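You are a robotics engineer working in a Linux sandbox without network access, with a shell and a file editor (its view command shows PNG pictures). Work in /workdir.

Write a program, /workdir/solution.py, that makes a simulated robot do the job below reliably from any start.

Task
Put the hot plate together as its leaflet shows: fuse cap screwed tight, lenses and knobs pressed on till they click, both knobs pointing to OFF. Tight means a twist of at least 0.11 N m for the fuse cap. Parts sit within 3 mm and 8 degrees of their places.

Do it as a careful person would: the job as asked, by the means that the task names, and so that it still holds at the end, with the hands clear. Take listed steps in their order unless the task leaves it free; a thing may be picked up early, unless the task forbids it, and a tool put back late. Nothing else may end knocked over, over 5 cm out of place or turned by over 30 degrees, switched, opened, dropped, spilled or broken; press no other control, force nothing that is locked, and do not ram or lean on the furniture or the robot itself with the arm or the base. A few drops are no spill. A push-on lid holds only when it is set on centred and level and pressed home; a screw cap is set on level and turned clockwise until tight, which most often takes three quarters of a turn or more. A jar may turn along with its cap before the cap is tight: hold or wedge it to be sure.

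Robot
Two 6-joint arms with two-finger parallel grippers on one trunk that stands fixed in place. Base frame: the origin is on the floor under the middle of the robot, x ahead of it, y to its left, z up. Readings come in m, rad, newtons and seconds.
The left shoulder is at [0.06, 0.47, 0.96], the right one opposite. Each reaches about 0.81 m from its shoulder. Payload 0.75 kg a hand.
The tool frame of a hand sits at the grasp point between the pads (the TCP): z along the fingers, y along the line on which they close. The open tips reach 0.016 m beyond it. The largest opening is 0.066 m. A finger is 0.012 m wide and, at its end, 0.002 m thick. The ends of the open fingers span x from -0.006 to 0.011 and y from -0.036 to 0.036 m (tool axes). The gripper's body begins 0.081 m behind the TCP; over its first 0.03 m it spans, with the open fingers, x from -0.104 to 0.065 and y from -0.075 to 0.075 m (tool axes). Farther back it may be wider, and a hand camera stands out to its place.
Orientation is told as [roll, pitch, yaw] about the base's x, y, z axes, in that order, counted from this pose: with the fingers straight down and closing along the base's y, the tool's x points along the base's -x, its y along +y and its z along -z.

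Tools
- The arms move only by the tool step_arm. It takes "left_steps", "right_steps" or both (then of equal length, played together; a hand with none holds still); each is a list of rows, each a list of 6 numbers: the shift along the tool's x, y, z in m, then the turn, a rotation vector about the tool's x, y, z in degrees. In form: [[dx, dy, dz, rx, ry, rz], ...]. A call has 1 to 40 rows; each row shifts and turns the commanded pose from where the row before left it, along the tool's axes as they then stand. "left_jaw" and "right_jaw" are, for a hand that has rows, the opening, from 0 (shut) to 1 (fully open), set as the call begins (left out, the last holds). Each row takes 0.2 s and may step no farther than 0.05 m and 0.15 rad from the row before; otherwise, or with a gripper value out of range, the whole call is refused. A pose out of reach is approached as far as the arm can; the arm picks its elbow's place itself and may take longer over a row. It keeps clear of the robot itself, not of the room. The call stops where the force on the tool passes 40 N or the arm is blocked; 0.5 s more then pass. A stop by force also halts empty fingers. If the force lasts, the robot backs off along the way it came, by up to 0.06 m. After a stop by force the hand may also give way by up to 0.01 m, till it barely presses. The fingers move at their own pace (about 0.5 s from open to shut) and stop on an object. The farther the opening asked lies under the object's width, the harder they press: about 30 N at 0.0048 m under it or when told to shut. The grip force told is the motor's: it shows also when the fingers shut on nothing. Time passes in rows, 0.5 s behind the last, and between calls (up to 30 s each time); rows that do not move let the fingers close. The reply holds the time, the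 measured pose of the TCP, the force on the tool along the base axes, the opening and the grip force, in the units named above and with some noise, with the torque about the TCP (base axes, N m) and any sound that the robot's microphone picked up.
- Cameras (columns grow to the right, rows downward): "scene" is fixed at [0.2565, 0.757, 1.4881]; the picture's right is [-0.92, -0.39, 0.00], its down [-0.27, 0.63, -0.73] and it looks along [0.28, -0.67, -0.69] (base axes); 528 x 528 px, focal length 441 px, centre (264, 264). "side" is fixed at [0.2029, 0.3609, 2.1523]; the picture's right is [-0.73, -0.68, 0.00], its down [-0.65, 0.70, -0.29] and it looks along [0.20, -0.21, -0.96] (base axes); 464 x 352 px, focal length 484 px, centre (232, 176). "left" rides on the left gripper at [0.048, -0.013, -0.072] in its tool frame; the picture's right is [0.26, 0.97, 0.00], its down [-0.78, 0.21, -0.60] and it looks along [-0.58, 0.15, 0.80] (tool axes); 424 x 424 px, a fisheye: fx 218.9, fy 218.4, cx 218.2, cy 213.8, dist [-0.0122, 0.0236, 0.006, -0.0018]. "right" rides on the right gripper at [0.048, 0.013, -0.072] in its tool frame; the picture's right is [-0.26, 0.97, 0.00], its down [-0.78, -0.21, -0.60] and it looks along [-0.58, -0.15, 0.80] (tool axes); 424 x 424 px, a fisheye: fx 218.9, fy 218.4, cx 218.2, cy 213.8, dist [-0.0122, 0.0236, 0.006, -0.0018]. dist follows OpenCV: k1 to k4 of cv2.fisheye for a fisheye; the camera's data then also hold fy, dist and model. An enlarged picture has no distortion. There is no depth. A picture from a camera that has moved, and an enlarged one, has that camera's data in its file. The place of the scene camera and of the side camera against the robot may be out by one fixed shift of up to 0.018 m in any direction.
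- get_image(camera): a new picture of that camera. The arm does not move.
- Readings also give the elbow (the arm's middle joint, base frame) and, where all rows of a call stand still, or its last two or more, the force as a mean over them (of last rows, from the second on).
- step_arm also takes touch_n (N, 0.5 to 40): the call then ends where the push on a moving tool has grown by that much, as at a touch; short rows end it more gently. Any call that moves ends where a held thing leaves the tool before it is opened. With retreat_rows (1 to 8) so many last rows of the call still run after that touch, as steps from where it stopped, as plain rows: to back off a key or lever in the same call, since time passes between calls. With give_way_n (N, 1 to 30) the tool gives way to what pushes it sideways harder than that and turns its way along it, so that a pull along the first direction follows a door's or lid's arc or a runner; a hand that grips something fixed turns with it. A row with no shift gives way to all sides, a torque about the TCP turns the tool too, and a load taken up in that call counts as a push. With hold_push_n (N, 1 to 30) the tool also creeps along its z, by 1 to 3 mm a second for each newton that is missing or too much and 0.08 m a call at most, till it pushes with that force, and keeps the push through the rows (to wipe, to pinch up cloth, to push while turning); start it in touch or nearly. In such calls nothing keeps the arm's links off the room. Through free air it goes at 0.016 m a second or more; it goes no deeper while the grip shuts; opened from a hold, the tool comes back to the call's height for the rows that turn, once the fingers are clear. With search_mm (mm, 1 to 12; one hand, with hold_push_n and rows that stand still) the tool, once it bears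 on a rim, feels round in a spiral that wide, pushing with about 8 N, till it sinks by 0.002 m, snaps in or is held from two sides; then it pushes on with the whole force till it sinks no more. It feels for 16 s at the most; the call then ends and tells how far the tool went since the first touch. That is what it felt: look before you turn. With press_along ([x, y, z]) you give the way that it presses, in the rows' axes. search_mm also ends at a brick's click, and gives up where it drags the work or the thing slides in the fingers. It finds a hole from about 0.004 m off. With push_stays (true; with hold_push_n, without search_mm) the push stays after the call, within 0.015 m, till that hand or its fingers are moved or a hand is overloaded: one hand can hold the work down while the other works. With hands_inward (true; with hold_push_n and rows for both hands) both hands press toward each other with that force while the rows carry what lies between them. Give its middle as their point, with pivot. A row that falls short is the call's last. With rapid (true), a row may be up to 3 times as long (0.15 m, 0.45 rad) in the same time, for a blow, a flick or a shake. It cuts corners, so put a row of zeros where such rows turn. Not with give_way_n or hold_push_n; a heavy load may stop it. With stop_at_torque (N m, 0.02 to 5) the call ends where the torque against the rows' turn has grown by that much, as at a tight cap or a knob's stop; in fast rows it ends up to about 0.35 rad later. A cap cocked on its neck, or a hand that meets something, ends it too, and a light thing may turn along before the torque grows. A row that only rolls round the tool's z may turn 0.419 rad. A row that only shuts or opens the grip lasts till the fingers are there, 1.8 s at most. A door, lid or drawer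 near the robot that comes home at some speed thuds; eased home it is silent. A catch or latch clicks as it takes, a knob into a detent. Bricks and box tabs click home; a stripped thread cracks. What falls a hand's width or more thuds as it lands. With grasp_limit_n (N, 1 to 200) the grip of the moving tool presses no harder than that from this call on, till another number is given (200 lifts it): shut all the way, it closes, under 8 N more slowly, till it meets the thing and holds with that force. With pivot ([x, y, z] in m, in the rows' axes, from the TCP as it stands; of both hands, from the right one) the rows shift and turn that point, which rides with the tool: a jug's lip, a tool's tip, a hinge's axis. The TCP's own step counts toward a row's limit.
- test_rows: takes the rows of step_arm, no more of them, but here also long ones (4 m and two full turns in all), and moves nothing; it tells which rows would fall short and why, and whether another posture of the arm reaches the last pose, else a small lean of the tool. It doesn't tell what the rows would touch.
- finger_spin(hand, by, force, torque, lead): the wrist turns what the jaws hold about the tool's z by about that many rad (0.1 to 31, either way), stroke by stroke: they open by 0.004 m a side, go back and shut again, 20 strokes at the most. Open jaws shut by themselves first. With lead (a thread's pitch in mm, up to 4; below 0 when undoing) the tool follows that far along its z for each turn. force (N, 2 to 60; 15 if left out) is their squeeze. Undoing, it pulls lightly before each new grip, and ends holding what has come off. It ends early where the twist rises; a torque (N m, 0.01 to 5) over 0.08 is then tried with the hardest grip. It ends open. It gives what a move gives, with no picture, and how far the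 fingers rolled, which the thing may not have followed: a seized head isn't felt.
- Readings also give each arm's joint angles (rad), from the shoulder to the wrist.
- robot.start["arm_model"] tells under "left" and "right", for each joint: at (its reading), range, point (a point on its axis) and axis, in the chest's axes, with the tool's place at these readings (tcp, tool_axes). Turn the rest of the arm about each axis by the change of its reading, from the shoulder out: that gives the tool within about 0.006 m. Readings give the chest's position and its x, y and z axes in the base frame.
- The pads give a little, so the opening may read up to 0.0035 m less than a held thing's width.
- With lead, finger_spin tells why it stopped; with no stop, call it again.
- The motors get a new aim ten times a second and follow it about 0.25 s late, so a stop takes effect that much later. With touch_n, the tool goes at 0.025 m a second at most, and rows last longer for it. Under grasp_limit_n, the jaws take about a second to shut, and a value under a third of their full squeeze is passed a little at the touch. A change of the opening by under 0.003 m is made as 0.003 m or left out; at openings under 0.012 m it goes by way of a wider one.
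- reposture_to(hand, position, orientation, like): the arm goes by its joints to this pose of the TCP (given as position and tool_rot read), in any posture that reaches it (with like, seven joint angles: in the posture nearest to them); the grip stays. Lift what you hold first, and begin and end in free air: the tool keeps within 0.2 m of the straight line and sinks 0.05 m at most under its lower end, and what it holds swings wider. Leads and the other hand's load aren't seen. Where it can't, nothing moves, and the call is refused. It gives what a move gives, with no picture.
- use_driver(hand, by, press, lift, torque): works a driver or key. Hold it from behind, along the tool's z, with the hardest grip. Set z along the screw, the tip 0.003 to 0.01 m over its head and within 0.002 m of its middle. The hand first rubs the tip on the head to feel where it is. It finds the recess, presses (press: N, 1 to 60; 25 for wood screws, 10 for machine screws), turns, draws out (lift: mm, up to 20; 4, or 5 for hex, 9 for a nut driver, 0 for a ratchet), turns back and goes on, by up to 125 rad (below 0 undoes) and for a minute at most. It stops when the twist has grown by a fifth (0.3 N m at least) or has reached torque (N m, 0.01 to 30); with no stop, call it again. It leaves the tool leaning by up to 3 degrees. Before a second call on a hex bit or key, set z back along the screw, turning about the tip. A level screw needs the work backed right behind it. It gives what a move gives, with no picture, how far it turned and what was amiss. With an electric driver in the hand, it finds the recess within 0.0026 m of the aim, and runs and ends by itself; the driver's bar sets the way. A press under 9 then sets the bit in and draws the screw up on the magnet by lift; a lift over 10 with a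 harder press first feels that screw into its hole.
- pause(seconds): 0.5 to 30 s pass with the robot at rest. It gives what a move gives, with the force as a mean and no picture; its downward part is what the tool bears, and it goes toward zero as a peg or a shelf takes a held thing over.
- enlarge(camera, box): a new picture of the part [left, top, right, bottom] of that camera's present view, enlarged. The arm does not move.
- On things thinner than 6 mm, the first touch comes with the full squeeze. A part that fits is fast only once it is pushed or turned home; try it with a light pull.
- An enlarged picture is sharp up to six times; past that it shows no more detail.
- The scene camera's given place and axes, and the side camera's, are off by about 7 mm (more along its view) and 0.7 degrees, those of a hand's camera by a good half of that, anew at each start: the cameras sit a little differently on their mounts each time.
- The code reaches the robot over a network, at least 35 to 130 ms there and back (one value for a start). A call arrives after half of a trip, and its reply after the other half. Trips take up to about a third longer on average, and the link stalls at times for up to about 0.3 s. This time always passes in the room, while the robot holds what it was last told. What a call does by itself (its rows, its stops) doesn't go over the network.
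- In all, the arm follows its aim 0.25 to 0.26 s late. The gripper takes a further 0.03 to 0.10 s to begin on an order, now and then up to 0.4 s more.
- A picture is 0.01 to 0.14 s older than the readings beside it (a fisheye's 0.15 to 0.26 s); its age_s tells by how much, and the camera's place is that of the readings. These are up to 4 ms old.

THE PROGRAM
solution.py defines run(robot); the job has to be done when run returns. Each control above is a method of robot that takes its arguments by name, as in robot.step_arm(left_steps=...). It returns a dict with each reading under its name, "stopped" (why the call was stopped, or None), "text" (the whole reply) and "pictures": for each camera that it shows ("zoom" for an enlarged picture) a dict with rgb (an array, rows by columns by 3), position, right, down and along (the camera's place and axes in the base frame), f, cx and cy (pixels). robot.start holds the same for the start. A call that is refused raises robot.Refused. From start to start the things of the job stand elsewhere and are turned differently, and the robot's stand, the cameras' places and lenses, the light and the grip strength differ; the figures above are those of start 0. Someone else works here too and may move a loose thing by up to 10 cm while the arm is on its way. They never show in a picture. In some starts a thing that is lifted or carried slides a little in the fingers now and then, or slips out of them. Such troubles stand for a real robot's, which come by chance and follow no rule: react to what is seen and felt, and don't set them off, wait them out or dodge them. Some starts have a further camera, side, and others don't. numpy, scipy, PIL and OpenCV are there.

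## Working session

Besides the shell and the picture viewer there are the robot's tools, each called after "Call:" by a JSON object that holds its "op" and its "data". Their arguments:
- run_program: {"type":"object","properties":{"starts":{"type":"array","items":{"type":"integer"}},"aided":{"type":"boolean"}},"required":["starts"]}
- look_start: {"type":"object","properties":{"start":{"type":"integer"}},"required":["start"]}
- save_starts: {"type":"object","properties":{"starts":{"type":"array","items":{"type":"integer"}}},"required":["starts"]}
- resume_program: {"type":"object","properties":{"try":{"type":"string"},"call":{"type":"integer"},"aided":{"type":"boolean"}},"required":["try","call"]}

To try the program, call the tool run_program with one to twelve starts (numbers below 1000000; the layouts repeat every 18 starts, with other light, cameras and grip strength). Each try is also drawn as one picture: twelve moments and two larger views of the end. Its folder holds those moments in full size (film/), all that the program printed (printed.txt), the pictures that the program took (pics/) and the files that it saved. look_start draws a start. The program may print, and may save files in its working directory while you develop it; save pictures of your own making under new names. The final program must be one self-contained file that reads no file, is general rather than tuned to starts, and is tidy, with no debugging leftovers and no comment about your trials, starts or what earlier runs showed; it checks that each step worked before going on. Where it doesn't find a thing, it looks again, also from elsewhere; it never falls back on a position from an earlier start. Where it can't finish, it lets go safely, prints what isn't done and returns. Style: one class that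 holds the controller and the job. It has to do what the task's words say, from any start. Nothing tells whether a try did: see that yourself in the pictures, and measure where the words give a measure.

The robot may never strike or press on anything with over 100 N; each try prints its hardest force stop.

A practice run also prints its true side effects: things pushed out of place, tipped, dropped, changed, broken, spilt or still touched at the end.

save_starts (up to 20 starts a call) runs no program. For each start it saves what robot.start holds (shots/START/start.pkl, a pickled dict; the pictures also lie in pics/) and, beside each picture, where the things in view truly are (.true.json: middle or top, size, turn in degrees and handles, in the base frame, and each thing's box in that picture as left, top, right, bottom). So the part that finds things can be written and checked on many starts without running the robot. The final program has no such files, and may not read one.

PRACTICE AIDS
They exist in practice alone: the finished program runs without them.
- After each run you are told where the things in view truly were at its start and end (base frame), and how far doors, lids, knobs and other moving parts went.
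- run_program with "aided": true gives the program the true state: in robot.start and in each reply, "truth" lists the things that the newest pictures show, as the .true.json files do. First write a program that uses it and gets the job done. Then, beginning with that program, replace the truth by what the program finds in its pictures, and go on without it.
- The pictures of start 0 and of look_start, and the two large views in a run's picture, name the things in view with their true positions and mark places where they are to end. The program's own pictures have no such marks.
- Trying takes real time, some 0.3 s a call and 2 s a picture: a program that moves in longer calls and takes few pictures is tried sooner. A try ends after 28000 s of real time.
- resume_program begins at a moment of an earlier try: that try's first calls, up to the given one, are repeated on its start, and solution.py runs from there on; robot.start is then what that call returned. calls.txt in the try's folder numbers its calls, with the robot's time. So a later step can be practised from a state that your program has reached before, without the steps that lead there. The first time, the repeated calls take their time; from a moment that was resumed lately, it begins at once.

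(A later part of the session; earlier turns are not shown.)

Call:
{"op": "run_program", "data": {"starts": [27,20], "aided": true}}

```text
start 27: the program ran to its end; ended at 730 s after 131 calls; force stops 0; side effects: none; picture: runs/020_start27/film.png
truly, at the start (base frame, m): large chrome bowl middle [0.38, 0.37, 0.768], turned -90.0 degrees; large heating element middle [0.558, 0.37, 0.77], turned -90.0 degrees; small chrome bowl middle [0.379, -0.282, 0.768], turned 120.0 degrees; small heating element middle [0.558, -0.26, 0.77], turned -90.0 degrees; cartridge fuse middle [0.327, 0.075, 0.776], turned -90.0 degrees; control knob middle [0.304, 0.155, 0.763], turned -80.0 degrees; control knob middle [0.307, -0.126, 0.763], turned 87.0 degrees; red lamp lens middle [0.3, 0.099, 0.76], turned -77.0 degrees; red lamp lens middle [0.351, 0.15, 0.76], turned 171.0 degrees; green lamp lens middle [0.327, -0.07, 0.76], turned -90.0 degrees; fuse cap middle [0.343, 0.019, 0.764], turned 32.0 degrees; hot plate middle [0.512, 0.055, 0.788], turned -90.0 degrees; hot plate parts board middle [0.475, 0.055, 0.755], turned -90.0 degrees; hot plate leaflet middle [0.777, 0.237, 0.873], turned -88.0 degrees
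truly, at the end (base frame, m): large chrome bowl middle [0.38, 0.37, 0.768], turned -90.0 degrees; large heating element middle [0.558, 0.37, 0.77], turned -90.0 degrees; small chrome bowl middle [0.379, -0.282, 0.768], turned 120.0 degrees; small heating element middle [0.558, -0.26, 0.77], turned -90.0 degrees; cartridge fuse middle [0.327, 0.075, 0.776], turned -90.0 degrees; control knob middle [0.304, 0.155, 0.763], turned -80.0 degrees; control knob middle [0.307, -0.126, 0.763], turned 87.0 degrees; red lamp lens middle [0.3, 0.099, 0.76], turned -77.0 degrees; red lamp lens middle [0.351, 0.15, 0.76], turned 171.0 degrees; green lamp lens middle [0.327, -0.07, 0.76], turned -90.0 degrees; fuse cap middle [0.343, 0.019, 0.764], turned 32.0 degrees; bamboo tray middle [0.45, -0.52, 0.755], turned -90.0 degrees; folded teal t-shirt middle [0.485, 0.585, 0.771], turned -89.0 degrees; folded teal t-shirt middle [0.495, 0.589, 0.75], turned -91.0 degrees; palm brush middle [0.655, -0.47, 0.771], turned -90.0 degrees; scouring salt tub middle [0.655, -0.4, 0.773], turned -90.0 degrees

start 20: the program ran to its end; ended at 5581 s after 977 calls; force stops 0; side effects: none; picture: runs/020_start20/film.png
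truly, at the start (base frame, m): large chrome bowl middle [0.48, 0.27, 0.768], turned -90.0 degrees; large heating element middle [0.658, 0.27, 0.77], turned -90.0 degrees; small chrome bowl middle [0.48, -0.36, 0.768], turned -90.0 degrees; small heating element middle [0.658, -0.36, 0.77], turned -90.0 degrees; cartridge fuse middle [0.427, -0.025, 0.776], turned -90.0 degrees; control knob middle [0.429, 0.15, 0.763], turned -65.0 degrees; control knob middle [0.602, -0.452, 0.763], turned 18.0 degrees; red lamp lens middle [0.417, 0.019, 0.76], turned 162.0 degrees; red lamp lens middle [0.438, -0.142, 0.76], turned 179.0 degrees; green lamp lens middle [0.385, -0.029, 0.748], turned -139.0 degrees; fuse cap middle [0.42, 0.099, 0.764], turned 4.0 degrees; hot plate middle [0.612, -0.045, 0.788], turned -90.0 degrees; hot plate parts board middle [0.575, -0.045, 0.755], turned -90.0 degrees
truly, at the end (base frame, m): large chrome bowl middle [0.61, 0.033, 0.806], turned 171.0 degrees; large heating element middle [0.626, 0.031, 0.814], turned -99.0 degrees; small chrome bowl middle [0.578, -0.164, 0.806], turned -128.0 degrees; small heating element middle [0.476, -0.302, 0.761], turned -101.0 degrees; cartridge fuse middle [0.427, -0.025, 0.776], turned -90.0 degrees; control knob middle [0.429, 0.15, 0.763], turned -65.0 degrees; control knob middle [0.602, -0.452, 0.763], turned 18.0 degrees; red lamp lens middle [0.417, 0.019, 0.76], turned 162.0 degrees; red lamp lens middle [0.427, -0.141, 0.76], turned -177.0 degrees; green lamp lens middle [0.385, -0.029, 0.748], turned -139.0 degrees; fuse cap middle [0.42, 0.099, 0.764], turned 4.0 degrees; folded teal t-shirt middle [0.585, 0.485, 0.771], turned -89.0 degrees; folded teal t-shirt middle [0.595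, 0.489, 0.75], turned -91.0 degrees; bamboo tray middle [0.55, -0.62, 0.755], turned -90.0 degrees
```

```bash
cd /workdir; cut -c1-200 runs/020_start27/out.txt | head -50; echo; cut -c1-200 runs/020_start20/out.txt | head -70
```

```text
    best #3 fuse True s0.64 m1.25 [-185.   21.  -60.] tilt 1
    best #4 knob True s0.57 m2.73 [-207.  100.  -60.] tilt 0
    best #5 fuse cap True s0.72 m2.36 [-167.  -37.  -59.] tilt 0
    best #6 red lens True s0.91 m2.31 [-158.   94.  -60.] tilt 0
    best #7 green lens True s0.94 m2.47 [-182. -129.  -60.] tilt 0
    best #8 red lens True s0.92 m2.42 [-210.   43.  -60.] tilt 0
    best #11 large bowl True s0.74 m2.52 [-131.  315.  -60.] tilt 0
    best #14 fuse cap True s0.61 m1.39 [-244.  389.  -60.] tilt 97
    best #16 large element True s0.71 m1.60 [ 30. 315. -60.] tilt 0
    best #16 small element True s0.57 m1.19 [ 30. 315. -60.] tilt 0
  fingers left True
    best #28 knob True s0.60 m2.76 [-205. -181.  -59.] tilt 0
    best #29 small bowl True s0.83 m2.71 [-132. -338.  -60.] tilt 0
    best #30 small element True s0.74 m1.49 [  32. -316.  -60.] tilt 1
    unanchored #33 (97, 175)
  fingers right True
surveyed large bowl [-131, 315, -60] m2.5; small bowl [-132, -338, -60] m2.7; large element [30, 315, -60] m1.6; small element [32, -316, -60] m1.5; fuse [-185, 21, -60] m1.2; fuse cap [-167, -37, -59
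===== large bowl t 191 call 17
  hop left cost 0.0 final tilt 0 > 0
    best #35 large bowl False s0.53 m2.01 [-130.  316.  -60.] tilt 0 0.4 1.2 0.3
large bowl: it is not where it was
  search large bowl
    best #37 large bowl True s0.72 m2.49 [-132.  316.  -60.] tilt 0
  hop left cost 0.0 final tilt 0 > 0
    best #38 large bowl False s0.47 m1.90 [-131.  316.  -60.] tilt 0 0.6 0.3 0.1
large bowl: it is not where it was
  search large bowl
    best #40 large bowl True s0.69 m2.44 [-132.  315.  -60.] tilt 0
  hop left cost 0.0 final tilt 0 > 0
    best #41 large bowl False s0.50 m1.96 [-131.  316.  -60.] tilt 0 0.6 0.5 0.1
large bowl: it is not where it was
  search large bowl
    best #42 large bowl True s0.57 m2.12 [-131.  316.  -60.] tilt 0
  hop left cost 0.0 final tilt 0 > 0
    best #43 large bowl False s0.50 m1.99 [-131.  316.  -60.] tilt 0 -0.3 -0.0 -0.0
large bowl: it is not where it was
  search large bowl
    best #44 large bowl True s0.62 m2.23 [-131.  316.  -59.] tilt 0
  hop left cost 0.0 final tilt 0 > 0
    best #45 large bowl False s0.49 m1.98 [-131.  316.  -60.] tilt 0 -0.0 0.0 -0.2
large bowl: it is not where it was
  search large bowl
    best #46 large bowl True s0.62 m2.22 [-131.  317.  -59.] tilt 1
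  hop left cost 0.0 final tilt 1 > 0
    best #47 large bowl False s0.50 m1.98 [-131.  316.  -60.] tilt 0 0.2 -0.3 -0.2
large bowl: it is not where it was
  search large bowl
    best #49 large bowl True s0.68 m2.42 [-132.  316.  -60.] tilt 0
  hop left cost 0.0 final tilt 0 > 0
    best #50 large bowl False s0.48 m1.93 [-131.  316.  -59.] tilt 0 0.2 0.7 0.4

    best #3 fuse True s0.63 m1.23 [-186.   20.  -60.] tilt 0
    best #4 fuse cap True s0.91 m2.58 [-193.  143.  -60.] tilt 0
    best #5 red lens True s0.76 m2.09 [-196.   64.  -60.] tilt 0
    best #6 green lens True s0.96 m2.50 [-228.   17.  -72.] tilt 0
    best #7 red lens True s0.87 m2.24 [-176.  -93.  -60.] tilt 0
    best #8 knob True s0.73 m2.92 [-184.  194.  -61.] tilt 0
    best #10 fuse cap True s0.61 m1.58 [-246.   77.  -60.] tilt 94
    best #11 fuse cap True s0.64 m2.04 [-247.  293.  -59.] tilt 90
    best #12 fuse cap True s0.65 m1.66 [-246.  198.  -60.] tilt 94
    best #13 large bowl True s0.82 m2.56 [-133.  315.  -58.] tilt 1
    best #16 fuse cap True s0.65 m1.53 [-243.  140.  -59.] tilt 94
    best #17 large element True s0.71 m1.64 [ 30. 315. -60.] tilt 0
  fingers left True
    best #29 small bowl True s0.63 m2.25 [-131. -315.  -60.] tilt 0
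    best #34 small element True s0.72 m1.46 [  30. -315.  -60.] tilt 0
    best #35 knob True s0.69 m2.72 [ -12. -407.  -60.] tilt 0
  fingers right True
surveyed large bowl [-133, 315, -58] m2.6; small bowl [-131, -315, -60] m2.3; large element [30, 315, -60] m1.6; small element [30, -315, -60] m1.5; fuse [-186, 20, -60] m1.2; fuse cap [-193, 143, -60
===== large bowl t 211 call 17
  hop left cost 3.4 final tilt 30 > 30
    best #40 large bowl True s0.66 m2.21 [-131.  315.  -60.] tilt 0 1.9 -0.0 -2.1
    fit #41 0.68 0.2 -0.2 0.1 -0.2 0.1 0.0
  taken 3.2 31.5
    fit #42 0.63 0.8 -3.5 -1.6 -0.3 0.5 -2.4
    fit #43 0.81 -0.1 -0.1 -0.2 0.0 0.1 -0.1
  lowered 1.6 -0.9 0.2 F 2.9
    fit #44 0.80 -1.0 -0.1 0.5 0.1 0.2 0.0
  seat 0.3 0.1 0.5 0.0 0.2 -90.1 []
   TRUE large bowl [12.2 96.  -6. ] foot -22.0 top 10.0 yaw 270.0 tilt 0 {}
===== small bowl t 253 call 50
  hop right cost 1.1 final tilt 15 > 15
    unanchored #45 (3, 4)
    best #45 small bowl True s0.75 m2.33 [-131. -315.  -61.] tilt 1 -0.5 0.0 -0.7
    unanchored #46 (0, 0)
    fit #46 0.09 -0.1 0.8 0.3 -0.2 0.1 0.0
small bowl: it is not where it was
  hop right cost 1.1 final tilt 14 > 15
    unanchored #47 (4, 5)
    best #47 small bowl True s0.69 m2.28 [-113. -291.  -61.] tilt 0 18.2 24.0 0.1
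small bowl: it lies otherwise than was thought
  hop right cost 1.1 final tilt 15 > 15
    unanchored #48 (4, 6)
    best #48 small bowl True s0.69 m2.33 [-113. -291.  -60.] tilt 0 0.2 -0.1 0.2
    unanchored #49 (0, 0)
    fit #49 0.76 0.3 0.6 0.1 0.1 0.0 -0.0
  taken 3.4 30.5
    fit #50 0.85 2.8 -1.4 -0.8 -0.8 -0.4 -2.3
    fit #51 0.85 -0.1 -0.1 -0.0 -0.1 0.1 0.0
  lowered 0.3 -0.2 1.7 F 6.0
    fit #52 0.82 -0.4 -0.3 0.0 -0.4 0.2 -0.0
  seat -0.9 -0.9 1.7 -0.4 0.0 -30.0 []
   TRUE small bowl [  11.2 -105.    -6. ] foot -22.0 top 10.0 yaw -30.0 tilt 0 {}
===== large element t 304 call 92
  hop left cost 4.6 final tilt 35 > 35
    unanchored #53 (9, 9)
    best #53 large element True s0.70 m1.39 [ 31. 315. -59.] tilt 0 1.0 -0.6 0.6
    unanchored #54 (2, 4)
    fit #54 0.66 -0.0 -0.4 0.2 -0.0 -0.0 0.3
  taken 24.6 30.6
large element: it slipped out of the fingers
  search large element
    best #55 large element True s0.76 m1.63 [ 22. 318. -59.] tilt 0
  hop left cost 4.6 final tilt 35 > 35
    unanchored #56 (13, 13)
    best #56 large element True s0.77 m1.58 [ 21. 318. -60.] tilt 0 -0.6 -0.3 -1.3
    unanchored #57 (0, 0)
    fit #57 0.66 0.1 -0.1 -0.2 0.0 -0.1 0.4
  taken 24.6 31.0
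    unanchored #58 (19, 28)
    fit #58 0.72 0.3 -0.8 0.5 0.4 1.5 2.9
```

```bash
cd /workdir && grep -v unanch runs/020_start20/out.txt | cut -c1-150 | sed -n '60,150p'; wc -l runs/020_start20/out.txt; grep -c "^  search" runs/020_start20/out.txt; ls -la runs/020_start20 runs/020_start27 | head -30
```

```text
    fit #58 0.72 0.3 -0.8 0.5 0.4 1.5 2.9
    fit #59 0.69 0.0 -0.0 -0.1 0.1 0.1 -0.4
  lowered -0.5 -1.2 0.3 F 2.1
    fit #60 0.72 -0.2 2.3 0.5 0.1 0.2 0.3
  seat -0.4 1.1 0.7 -0.0 0.0 0.7 []
   TRUE large element [29.2 97.   2. ] foot -14.0 top 18.0 yaw 0.0 tilt 0 {}
===== small element t 367 call 133
  hop right cost 1.9 final tilt 25 > 25
    best #61 small element True s0.75 m1.43 [  30. -315.  -60.] tilt 0 0.3 0.3 -0.1
    fit #62 0.75 -0.0 0.2 0.1 -0.0 -0.1 -0.1
  taken 25.0 30.9
    fit #63 0.25 -0.8 -2.0 -0.3 -2.4 -0.1 -2.1
    fit #63 0.27 -3.2 -2.8 0.5 -3.7 3.8 -1.4
    fit #63 0.24 5.5 1.2 3.5 0.1 -5.1 -1.9
    fit #63 0.69 0.3 0.1 -0.2 -0.5 1.1 0.5
    fit #63 0.22 2.7 1.1 0.7 -3.7 3.6 1.2
    fit #63 0.24 -5.4 -3.7 -3.7 -3.0 5.0 1.2
    fit #64 0.40 1.1 0.7 -0.7 1.5 -2.4 -0.0
    fit #64 0.70 3.1 1.7 0.1 3.1 -5.8 0.6
    fit #64 0.70 -4.4 -2.5 -0.9 -4.2 7.3 0.6
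    fit #64 0.27 1.7 1.0 -5.0 0.8 -1.9 -0.4
    fit #64 0.27 1.4 -0.8 2.8 -3.0 0.1 -0.5
    fit #64 0.27 -1.2 0.9 -4.8 2.3 2.7 0.5
  lowered 0.1 3.0 6.0 F 7.2
  lowered 0.5 5.3 5.5 F 13.9
    fit #65 0.38 0.5 -0.6 0.5 -1.0 -0.6 -0.2
    fit #65 0.81 2.5 -0.1 0.7 0.6 -5.8 -2.4
    fit #65 0.80 -5.0 -4.2 -0.3 -6.2 7.5 -2.7
    fit #65 0.23 -2.1 0.1 -4.0 -0.1 3.7 -1.7
    fit #65 0.24 -3.1 -1.1 -0.7 -4.2 8.8 0.5
    fit #65 0.19 -6.9 -1.9 -3.7 -1.2 4.9 -3.0
  lowered -0.5 2.4 6.1 F 9.4
  lowered 0.3 5.2 5.9 F 14.4
    fit #66 0.34 0.5 0.6 -0.2 0.4 0.1 -1.1
    fit #66 0.36 -0.7 0.5 -1.0 1.8 -0.8 -0.5
    fit #66 0.78 -4.8 -2.5 -0.7 -3.4 7.7 -3.0
    fit #66 0.35 3.5 2.9 -2.0 3.1 -2.9 0.1
    fit #66 0.33 -0.3 3.2 -2.9 3.3 2.7 1.9
    fit #66 0.27 -9.4 -4.9 -2.7 -3.0 4.0 -2.0
  lowered -0.6 5.1 6.5 F 3.4
  lowered 1.0 6.8 6.2 F 9.0
    fit #67 0.27 -1.2 0.2 -0.5 0.6 0.7 0.3
    fit #67 0.62 1.0 1.6 -0.1 4.4 -3.8 -3.9
    fit #67 0.63 -6.1 -3.2 -0.4 -4.3 8.1 1.3
    fit #67 0.35 0.9 1.5 -4.5 3.7 -4.8 -3.7
    fit #67 0.31 -5.0 -3.7 -4.6 -7.0 9.7 -0.3
    fit #67 0.24 -14.3 -7.0 -2.6 -5.4 9.1 -4.9
  lowered 0.8 -0.6 11.3 F -1.2
  lowered 2.1 2.6 6.8 F 3.8
    fit #68 0.34 -0.3 -0.1 -1.1 0.3 0.0 -0.9
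    fit #68 0.46 1.2 0.7 -0.8 1.6 -2.3 -2.5
    fit #68 0.61 -4.0 -3.4 0.5 -5.9 6.2 2.1
    fit #68 0.34 2.0 4.7 -3.6 7.3 -4.4 -4.3
    fit #68 0.26 -3.2 -0.5 -0.9 -0.9 4.7 1.3
    fit #68 0.31 4.9 1.2 -0.4 -1.1 -1.0 2.6
small element: it slipped out of the fingers
  search small element
small element: it was not found
  search small element
small element: it was not found
  search small element
small element: it was not found
  search small element
small element: it was not found
  search small element
small element: it was not found
  search small element
small element: it was not found
  search small element
small element: it was not found
  search small element
small element: it was not found
  search small element
small element: it was not found
  search small element
small element: it was not found
  search small element
small element: it was not found
  search small element
small element: it was not found
  search small element
small element: it was not found
  search small element
small element: it was not found
  search small element
small element: it was not found
Stopped (small element: it was not found). Not done: small element, fuse, fuse cap, red lens, green lens, red lens, knob, knob
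175 runs/020_start20/out.txt
16
runs/020_start20:
total 122708
drwxr-xr-x  4 agent agent      4096 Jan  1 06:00 .
drwxr-xr-x 34 agent agent      4096 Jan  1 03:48 ..
-rw-r--r--  1 agent agent     21336 Jan  1  1970 calls.txt
drwxr-xr-x  2 agent agent      4096 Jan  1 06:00 film
-rw-r--r--  1 agent agent   1282286 Jan  1  1970 film.png
-rw-r--r--  1 agent agent 124191461 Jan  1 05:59 log.pkl
-rw-r--r--  1 agent agent      7405 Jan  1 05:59 out.txt
drwxr-xr-x  2 agent agent     28672 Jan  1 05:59 pics
-rw-r--r--  1 agent agent         0 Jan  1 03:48 printed.txt
-rw-r--r--  1 agent agent     92065 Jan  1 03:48 solution.py

runs/020_start27:
total 26228
drwxr-xr-x  4 agent agent     4096 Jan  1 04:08 .
drwxr-xr-x 34 agent agent     4096 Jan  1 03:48 ..
-rw-r--r--  1 agent agent     2646 Jan  1  1970 calls.txt
drwxr-xr-x  2 agent agent     4096 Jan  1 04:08 film
-rw-r--r--  1 agent agent  1070642 Jan  1  1970 film.png
-rw-r--r--  1 agent agent 25660717 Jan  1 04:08 log.pkl
-rw-r--r--  1 agent agent     5276 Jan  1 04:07 out.txt
drwxr-xr-x  2 agent agent     4096 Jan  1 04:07 pics
-rw-r--r--  1 agent agent        0 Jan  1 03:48 printed.txt
-rw-r--r--  1 agent agent    92065 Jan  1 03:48 solution.py
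```

View /workdir/runs/020_start20/film.png

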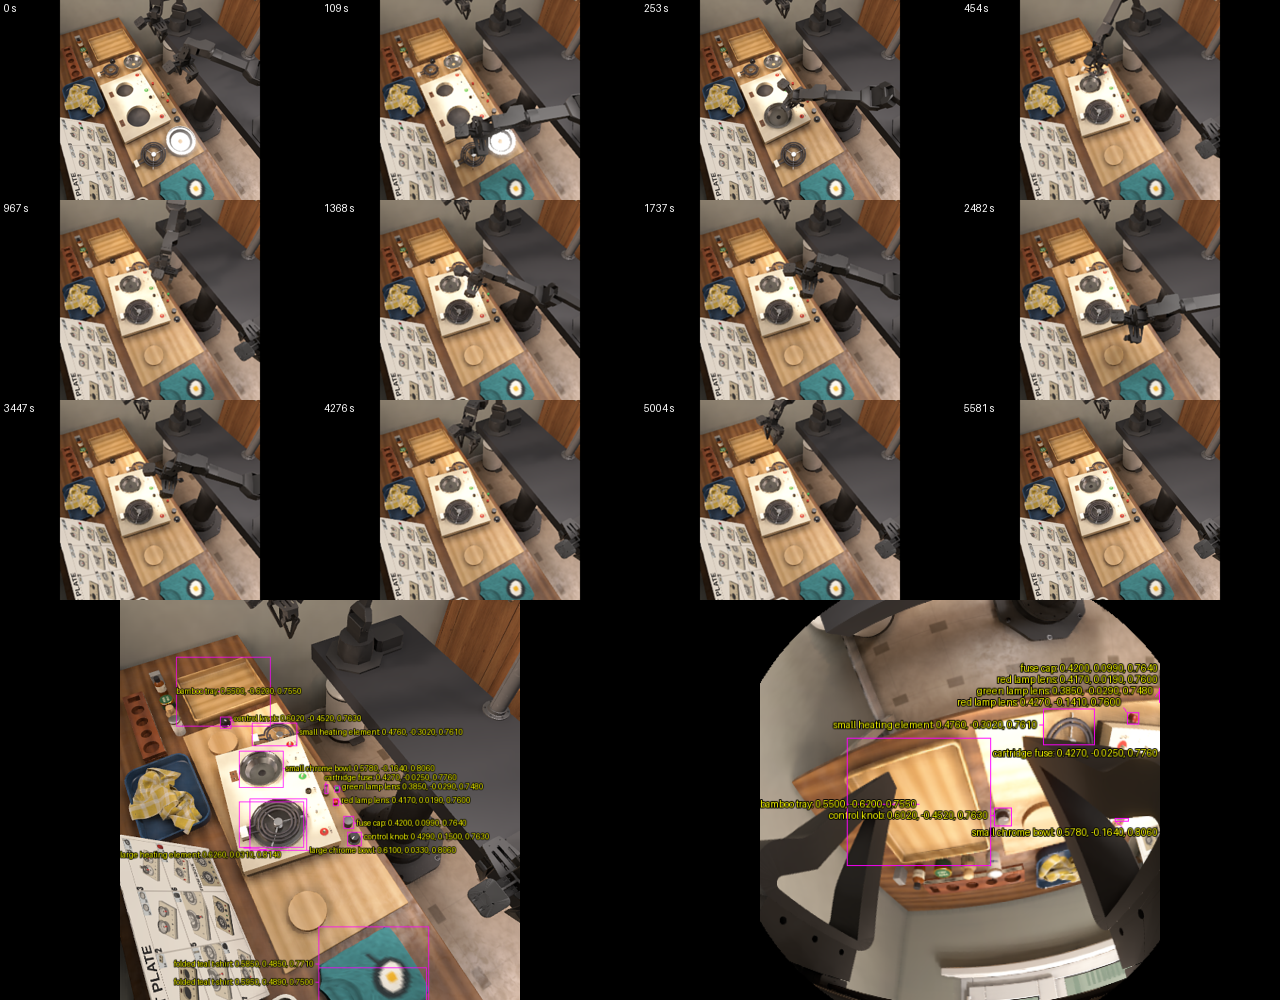

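```bash
cd /workdir && ls && wc -l src/*
```

```text
__pycache__
ba0.py
ba1.py
build.sh
dev.py
dev_names.py
e0.py
e1.py
e10.py
e11.py
e12.py
e2.py
e3.py
e4.py
e5.py
e6.py
e7.py
e8.py
e9.py
err0.py
exp_base.py
exp_common.py
exp_lib.py
fing.py
fit0.py
full.py
k.py
k2.py
kin0.py
lib.py
logs.py
meas.py
meas2.py
meas3.py
meas4.py
mont.py
pics
plot.py
runs
shots
show.py
solution.py
src
start0
t1.py
t10.py
t11.py
t12.py
t13.py
t14.py
t15.py
t16.py
t2.py
t3.py
t4.py
t5.py
t6.py
t7.py
t8.py
t9.py
tmp
vis0.py
   53 src/00_head.py
   96 src/10_geom.py
  186 src/15_shapes.py
  270 src/20_vision.py
  329 src/30_robot.py
  159 src/35_find.py
  130 src/40_plan.py
  266 src/50_handle.py
   76 src/60_job.py
    4 src/90_run.py
 1569 total
```

```bash
cd /workdir && cat src/00_head.py src/10_geom.py src/15_shapes.py
```

```text
"""Assembles the hot plate: bowls, heating elements, fuse, fuse cap, lamp lenses, knobs.

The hand cameras measure the hot plate in every picture; a Kalman filter turns that into
the arms' true poses. Parts are found by colour and followed by fitting their outlines.
Lengths are in metres, angles in radians, and a pose is a 4 x 4 matrix in the base frame.
"""
from types import SimpleNamespace as Record

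import cv2
import numpy as np
from scipy.linalg import block_diag
from scipy.spatial.transform import Rotation

MM, DEG = 1e-3, np.pi / 180
X, Y, Z = np.eye(3)

# The arms.
HANDS = {'left': 1, 'right': -1}
JOINTS = [0, 1, 3, 4, 5, 6]
PLAY = np.array([3., 22., 7., 3., 4., 4.]) * 1e-3       # dead band of each joint
FINE = np.array([.6, 1.2, 1.5, 3, 1.5, 5]) * 1e-3       # a joint is not corrected by less
STIFFNESS = np.array([50., 265., 300., 12., 45., 10.])  # N m per rad
FULL_OPENING = 66 * MM
TIP = np.array([4.5, 0, 16]) * MM                       # between the fingers' ends, in the tool's frame
# Sections of a finger along the tool's z: z, least x, greatest x, thickness.
FINGER = np.array([[16, -.5, 9.5, 2], [-15, -11, 16, 16], [-40, -17, 20, 32], [-70, -17, 22, 36]]) * MM
# Straight edges of a fingertip: start, end, outward direction.
FINGER_EDGES = np.array([[(9.4, 0, 16), (-.4, 0, 16), (0, -1, 1)], [(-.4, 0, 16), (-7.45, 2, -4), (-1, -1, 0)],
                         [(9.45, 2.1, 16), (13.5, 11.05, -4), (1, 1, 1)]]) * MM

# The hot plate and its parts board, from the middle of the plate's top; x runs to the back.
PLATE_HALF = np.array([135., 200.]) * MM
BOARD, TABLE = -60 * MM, -72 * MM
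BOARD_MIDDLE, BOARD_HALF = np.array([-36., 0]) * MM, np.array([180., 420.]) * MM
TABLE_FRONT = -245 * MM
WELLS = {'large': (12 * MM, 96 * MM, 65 * MM), 'small': (12 * MM, -104 * MM, 53 * MM)}
STANDS = {'large': (30 * MM, 315 * MM), 'small': (30 * MM, -315 * MM)}
FUSE_RING = (-184 * MM, 20 * MM)
ROW = -100 * MM
LAMPS = (('red lens', 160 * MM), ('green lens', -36 * MM), ('red lens', -168 * MM))
SHAFTS = (96 * MM, -104 * MM)
FUSE_HOLDER = 22 * MM
TIGHT = .18     # N m as read, with the wrist's friction
# The leaflet's steps: the part, its seat, and how far over that it begins to go in.
STEPS = ([(size + ' bowl', (x, y, -22 * MM), 22 * MM) for size, (x, y, _) in WELLS.items()]
         + [(size + ' element', (x, y, -16 * MM), 16 * MM) for size, (x, y, _) in WELLS.items()]
         + [('fuse', (ROW, FUSE_HOLDER, -28 * MM), 36 * MM), ('fuse cap', (ROW, FUSE_HOLDER, 4 * MM), 16 * MM)]
         + [(name, (ROW, y, 0), 10 * MM) for name, y in LAMPS] + [('knob', (ROW, y, 0), 12 * MM) for y in SHAFTS])
# Where the left hand looks from (the right one opposite): x, y, z, heading and tilt in degrees.
VANTAGES = ((-.11, .14, .22, -25, 15), (-.2, .1, .13, 5, 15), (-.2, .3, .16, 0, 15), (-.06, .3, .16, -20, 25),
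            (.04, .31, .16, -20, 30), (-.1, .16, .12, -80, 20), (-.06, .05, .15, -35, 25), (-.14, .42, .15, 10, 15),
            (-.15, .2, .1, -30, 10), (-.16, 0, .1, -50, 15))
MAP_CORNER, MAP_CELL, MAP_SIZE = np.array([-.45, -.7]), 2 * MM, (450, 700)

def unit(v):
    return v / (np.linalg.norm(v, axis=-1, keepdims=True) + 1e-12)


def pose(position=(0, 0, 0), turn=(0, 0, 0)):
    """A pose from a position and a rotation vector or matrix."""
    T = np.eye(4)
    turn = np.array(turn, float)
    T[:3, :3] = turn if turn.ndim == 2 else cv2.Rodrigues(turn)[0]
    T[:3, 3] = position
    return T


def inverse(T):
    return pose(-T[:3, :3].T @ T[:3, 3], T[:3, :3].T)


def carry(T, points):
    return np.asarray(points) @ T[:3, :3].T + T[:3, 3]


def carry_edges(T, edges):
    return carry(T, edges[0]), edges[1] @ T[:3, :3].T, edges[2] @ T[:3, :3].T


def nudge(T, step):
    """T shifted by step[:3] and turned about its own origin by step[3:], in outer axes."""
    return pose(T[:3, 3] + step[:3], cv2.Rodrigues(np.array(step[3:], float))[0] @ T[:3, :3])


def gap(T, start):
    """The step that nudges start onto T."""
    return np.r_[T[:3, 3] - start[:3, 3], Rotation.from_matrix(T[:3, :3] @ start[:3, :3].T).as_rotvec()]


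def sensitivity(function, values):
    """The Jacobian of a pose that is a function of values."""
    here = function(values)
    return np.array([gap(function(values + 1e-6 * e), here) for e in np.eye(len(values))]).T / 1e-6


def raised(T, height):
    return pose(height * Z) @ T


def leaning(position, heading, tilt):
    """A tool pose whose fingers lean from straight down by tilt toward heading."""
    return pose(position, heading * Z) @ pose(turn=(np.pi - tilt) * Y)


def wrap(angle):
    return (angle + np.pi) % (2 * np.pi) - np.pi


def ring(radius, z=0., n=24, centre=(0, 0)):
    """Points of a level circle and their outward directions."""
    a = np.arange(n) * 2 * np.pi / n
    out = np.c_[np.cos(a), np.sin(a), 0 * a]
    return radius * out + [*centre, z], out


def rectangle(centre, half, spacing, z=0.):
    """Points of a level rectangle and their outward directions."""
    points, out = [], []
    for across, along, a, b in ((X, Y, *half), (Y, X, *half[::-1])):
        for side in (-1, 1):
            for t in np.linspace(2 * MM - b, b - 2 * MM, int(2 * b / spacing)):
                points.append(np.array([*centre, z]) + side * a * across + t * along)
                out.append(side * across)
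    return np.array(points), np.array(out)


def arm_forward(arm, q):
    s = arm.sense
    upper, fore = q[1] + arm.crank, q[1] + q[2]
    T = pose(arm.shoulder, s * q[0] * Z)
    T = T @ pose(arm.links[0] * (np.sin(upper) * X + np.cos(upper) * Z), fore * Y)
    T = T @ pose(arm.links[1] * Z, s * q[3] * Z) @ pose(turn=q[4] * Y)
    return T @ pose(arm.links[2] * Z, s * q[5] * Z)


def arm_inverse(arm, T):
    """Joint angles for one tool pose or many; a pose out of reach gives a straight elbow."""
    a, b, c = arm.links
    w = T[..., :3, 3] - c * T[..., :3, 2] - arm.shoulder
    swing, level = np.arctan2(w[..., 1], w[..., 0]), np.hypot(w[..., 0], w[..., 1])
    bend = np.arccos(np.clip((level ** 2 + w[..., 2] ** 2 - a * a - b * b) / (2 * a * b), -1, 1))
    upper = np.arctan2(level, w[..., 2]) - np.arctan2(b * np.sin(bend), a + b * np.cos(bend))
    fore = Rotation.from_euler('ZY', np.stack([swing, upper + bend], -1)).as_matrix()
    R = np.swapaxes(fore, -1, -2) @ T[..., :3, :3]
    s = arm.sense
    return np.stack([s * swing, upper - arm.crank, bend + arm.crank,
                     s * np.arctan2(R[..., 1, 2], R[..., 0, 2]), np.arccos(np.clip(R[..., 2, 2], -1, 1)),
                     s * np.arctan2(R[..., 2, 1], -R[..., 2, 0])], -1)



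def make_shape(kind, profile, rims, grips, tilts, **more):
    """A part's model, in mm about its own z: its half section and the circles that show as edges.

    Each of grips is (offset along the closing line, height, depth between the fingers,
    share of a leaning fingertip's dip by which it is raised).
    """
    profile = np.array(profile, float)
    solid = np.zeros((int(profile[:, 0].max() * 10) + 12, int(profile[:, 1].max() * 10) + 12), np.uint8)
    cv2.fillPoly(solid, [np.round(profile[:, ::-1] * 10).astype(np.int32) + [4, 0]], 1)
    headings = np.arange(0, 360, 10) * DEG
    grasps = [[[leaning((height + share * 5 * abs(np.sin(tilt * DEG))) * MM * Z, heading, tilt * DEG)
                @ pose(np.array([0, offset, depth]) * MM - TIP) for heading in headings]
               for tilt in tilts] for offset, height, depth, share in grips]
    radius, height = profile.max(0) * MM
    hull = np.vstack([ring(r, z, 16)[0] for r, z in cv2.convexHull(profile.astype(np.float32))[:, 0] * MM])
    return Record(**{**dict(kind=kind, profile=profile * MM, rims=np.array(rims) * MM, radius=radius, height=height,
                            solid=cv2.erode(solid, np.ones((5, 5), np.uint8)), grasps=np.array(grasps), hull=hull,
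                            blocks=[hull], middle=height / 2 * Z, keyed=False, size=None, colour='grey',
                            large=radius > 30 * MM), **more})


def bowl_shape(size):
    r = WELLS[size][2] / MM + 12
    wall = np.stack([ring(radius * MM, 32 * MM)[0] for radius in (r - 4, r)], 1)
    blocks = [ring(r * MM, 24 * MM)[0], *np.concatenate([wall, np.roll(wall, 1, 0)], 1)]
    return make_shape('bowl', [(12, 0), (r - 25, 0), (r - 13.5, 22), (r, 22), (r, 31), (r - 1, 32), (r - 3, 32),
                               (r - 4, 24), (r - 15.4, 24), (r - 25.9, 2), (12, 2)],
                      [(r, 31), (r - 15.4, 24), (r - 25.9, 2), (12, 2)],
                      [(r - 1.8, 28, 3, 1), (1.8 - r, 28, 3, 1)], range(-30, 46, 5),
                      width=4 * MM, size=size, blocks=blocks)


def element_shape(size):
    r = WELLS[size][2] / MM + 12
    hull = np.vstack([ring(r - 8, 18, 16)[0], ring(r - 8, 34, 16)[0],
                      [(r + x, y, z) for x in (7.5, 27.5) for y in (-17, 17) for z in (10, 34)]]) * MM
    turns, pitch = {'large': (3, 10 * MM), 'small': (2, 9 * MM)}[size]
    return make_shape('element', [(0, 18), (r, 18), (r, 34), (0, 34)], [], [(0, 30, 3, 1)], range(-30, 46, 5),
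                      width=25 * MM, size=size, keyed=True, hull=hull, blocks=[hull], turns=turns, pitch=pitch,
                      middle=np.array([15, 0, 28]) * MM)


def make_shapes():
    any_tilt = range(-180, 180, 5)
    lens = make_shape('lens', [(0, 11), (4.5, 11), (4.5, .8), (5.35, 0), (8, 0), (8, 13.5), (6, 14.65), (3, 15.65), (0, 16)],
                      [(8, 13.5), (8, 0), (5.35, 0), (4.5, .8)], [(0, 8.5, 3, 0)], any_tilt, width=16 * MM)
    fuse = make_shape('fuse', [(0, 0), (4.1, 0), (5, 1), (5, 8), (4.7, 8), (4.7, 40), (5, 40), (5, 47), (4.1, 48), (0, 48)],
                      [(5, 1), (5, 47)], [(0, 42, 1.5, 0)], any_tilt, width=9.5 * MM)
    cap = make_shape('cap', [(0, 20), (9.5, 20), (9.5, 0), (13.45, 0), (13.45, 24), (12.5, 25), (0, 25)],
                     [(13.45, 0), (13.45, 24), (10, 0)], [(0, 15, 6, 0)], any_tilt, width=26.5 * MM)
    knob = make_shape('knob', [(0, 0), (19, 0), (19, 4), (14.1, 4), (14.1, 19.5), (12.6, 22), (0, 22)],
                      [(19, 0), (19, 4), (14.1, 4.1), (14.1, 19.5), (12.6, 22)], [(0, 13, 4, 0)], any_tilt,
                      width=27.5 * MM, keyed=True)
    return {**{size + ' bowl': bowl_shape(size) for size in WELLS},
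            **{size + ' element': element_shape(size) for size in WELLS},
            **{colour + ' lens': Record(**{**vars(lens), 'colour': colour}) for colour in ('red', 'green')},
            'fuse': fuse, 'fuse cap': cap, 'knob': knob}


def turned_edges(shape, eye):
    """The edges of a round part that are seen from eye."""
    pieces = []
    for r, z in shape.rims:
        points, out = ring(r, z, int(np.clip(r / MM * 4, 20, 64)))
        pieces.append((points, np.cross(out, Z), out))
    for (r0, z0), (r1, z1) in zip(shape.profile, shape.profile[1:]):
        cosine = (r0 + (r1 - r0) * (eye[2] - z0) / max(z1 - z0, 1e-9)) / np.hypot(eye[0], eye[1])
        if z1 - z0 > 3 * MM and abs(cosine) < 1 and shape.kind != 'bowl':
            t = np.linspace(.1, .9, int((z1 - z0) / (1.5 * MM)))[:, None]
            for angle in np.arctan2(eye[1], eye[0]) + np.array([-1, 1]) * np.arccos(cosine):
                out = np.array([np.cos(angle), np.sin(angle), 0])
                low, high = r0 * out + z0 * Z, r1 * out + z1 * Z
                pieces.append((low + t * (high - low), unit(high - low) + 0 * t, out + 0 * t))
    points, along, out = (np.vstack(column) for column in zip(*pieces))
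    steps = np.geomspace(.4 * MM, 2 * shape.radius + shape.height, 48)
    probes = (points[:, None] + unit(eye - points)[:, None] * steps[:, None]) / (.1 * MM)
    r = np.clip(np.hypot(probes[..., 0], probes[..., 1]).astype(int), 0, shape.solid.shape[0] - 1)
    z = np.clip(np.round(probes[..., 2]).astype(int) + 4, 0, shape.solid.shape[1] - 1)
    seen = ~shape.solid[r, z].any(1)
    return points[seen], along[seen], out[seen]


def element_edges(shape, eye):
    """The edges of a heating element's coil, hub, plug and spokes that are seen from eye."""
    angle = np.linspace(.1, shape.turns * 2 * np.pi - .5, 30 * shape.turns)
    out = np.c_[np.cos(angle), np.sin(angle), 0 * angle]
    coil, along = out * (34.1 * MM + shape.pitch * angle[:, None] / (2 * np.pi)) + 30.7 * MM * Z, np.cross(Z, out)
    side = unit(np.cross(along, eye - coil))
    side *= np.sign(np.sum(side * out, 1))[:, None]
    apart = np.sum(side * out, 1) * shape.pitch > 7.4 * MM
    pieces = []
    for sign, free in ((1, angle > angle[-1] - 2 * np.pi), (-1, angle < 2 * np.pi)):
        pieces.append([column[apart | free] for column in (coil + sign * 3.45 * MM * side, along, side)])
    for points, out in (ring(11.5 * MM, 34 * MM),
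                        rectangle((shape.radius + 17.6 * MM, 0), (10 * MM, 16.9 * MM), 3 * MM, 33.8 * MM)):
        pieces.append((points, np.cross(out, Z), out))
    for spoke in -ring(1, 0, 3)[1]:
        across = np.cross(Z, spoke) * np.sign(np.cross(Z, spoke) @ eye)
        r = np.r_[np.array([17, 20, 23, 26]) * MM, shape.radius - np.array([7.5, 9]) * MM][:, None]
        for offset in (26 * MM * Z - MM * across, 18 * MM * Z + MM * across):
            pieces.append((r * spoke + offset, spoke + 0 * r, across + 0 * r))
    return [np.vstack(column) for column in zip(*pieces)]


def part_edges(shape, T, view):
    edges = element_edges if shape.kind == 'element' else turned_edges
    return carry_edges(T, edges(shape, carry(inverse(T), view.T[:3, 3])))


def tool_points(opening):
    """Points on the fingers and on the underside of the gripper's body, in the tool's frame."""
    fingers = []
    for z in np.array([16, 9, 2, -6, -15, -28, -40, -55, -70]) * MM:
        low, high, thick = (np.interp(-z, -FINGER[:, 0], column) for column in FINGER.T[1:])
        fingers += [(x, side * (opening / 2 + y), z) for x in (low, (low + high) / 2, high)
                    for y in (0, thick) for side in (-1, 1)]
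    body = [(x, y, z) for x in np.linspace(-104, 65, 8) for y in np.linspace(-75, 75, 7) for z in (-81,)]
    body += [(x, y, -111) for x in (-104, 65) for y in np.linspace(-75, 75, 7)]
    body += [(x, y, -66) for x in (35, 62) for y in (-30, 0, 30)]
    return np.array(fingers), np.array(body) * MM


def cells(points):
    """Rows and columns of the height map under points of the plate's frame."""
    index = np.round((points[..., :2] - MAP_CORNER) / MAP_CELL).astype(int)
    return np.clip(index[..., 0], 0, MAP_SIZE[0] - 1), np.clip(index[..., 1], 0, MAP_SIZE[1] - 1)


def paint(levels, points):
    """Raises the height map under the hull of the points to their top."""
    rows, columns = cells(points)
    mask = cv2.fillConvexPoly(np.zeros(MAP_SIZE, np.uint8), cv2.convexHull(np.c_[columns, rows].astype(np.int32)), 1)
    levels[mask > 0] = np.maximum(levels[mask > 0], points[:, 2].max())


def fixed_levels():
    """The height map of the table, the parts board and the bare hot plate."""
    levels = np.full(MAP_SIZE, TABLE, np.float32)
    levels[:cells(TABLE_FRONT * X)[0]] = -.15
    corners = np.array([(-1, -1), (-1, 1), (1, 1), (1, -1)])
    paint(levels, np.c_[BOARD_MIDDLE + corners * BOARD_HALF, [BOARD] * 4])
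    paint(levels, np.c_[corners * PLATE_HALF, [0] * 4])
    pegs = [(4 * MM, 10 * MM, (ROW, y)) for _, y in LAMPS] + [(3 * MM, 12 * MM, (ROW, y)) for y in SHAFTS]
    pegs += [(9 * MM, 8 * MM, (ROW, FUSE_HOLDER)), (11 * MM, BOARD + 14 * MM, FUSE_RING)]
    pegs += [(WELLS[size][2] - 7 * MM, BOARD + 21 * MM, at) for size, at in STANDS.items()]
    for radius, top, centre in pegs:
        paint(levels, ring(radius, top, centre=centre)[0])
    return levels


def floor_under(points):
    """The height of the table, the parts board or the hot plate under points of the plate's frame."""
    xy = points[..., :2]
    return np.where(np.all(abs(xy) < PLATE_HALF, -1), 0,
                    np.where(np.all(abs(xy - BOARD_MIDDLE) < BOARD_HALF, -1), BOARD, TABLE))


def attitudes(shape):
    """The ways in which a part may stand or lie about, as turns; the likeliest come first."""
    def tipped(tilt, count):
        return [pose(turn=tilt * DEG * axis) for axis in ring(1, 0, count)[1]]

    if shape.kind == 'bowl':
        return [tipped(0, 1), tipped(15, 4)]
    if shape.kind == 'element':
        yaws = [pose(turn=yaw * Z) for yaw in np.arange(0, 360, 30) * DEG]
        return [yaws, [tip @ yaw for tip in tipped(20, 6) for yaw in yaws]]
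    return [tipped(0, 1) + tipped(180, 1) + tipped(30, 4) + tipped(90, 8)]


def at_rest(shape, T, eye):
    """The pose near T, slid along the line of sight, in which a part rests flat, or None."""
    axis, middle = T[:3, 2], carry(T, shape.middle)
    flat = max((Z, -Z, unit(axis * [1, 1, 0])), key=lambda way: way @ axis)
    T = pose(middle, unit(np.cross(axis, flat)) * np.arccos(min(flat @ axis, 1))) @ pose(turn=T[:3, :3]) @ pose(-shape.middle)
    foot = shape.radius if abs(flat[2]) < .5 else shape.height / 2
    sight = (middle - eye) / (middle - eye)[2]
    if shape.kind == 'element':
        slides = [sight * (BOARD - T[2, 3])]
    else:
        slides = [sight * (level + foot - middle[2]) for level in (0, BOARD, TABLE)
                  if level == floor_under(middle + sight * (level + foot - middle[2]))]
    slide = min(slides, key=np.linalg.norm, default=Z)
    return pose(slide) @ T if flat @ axis > np.cos(24 * DEG) and abs(slide[2]) < 15 * MM else None
```

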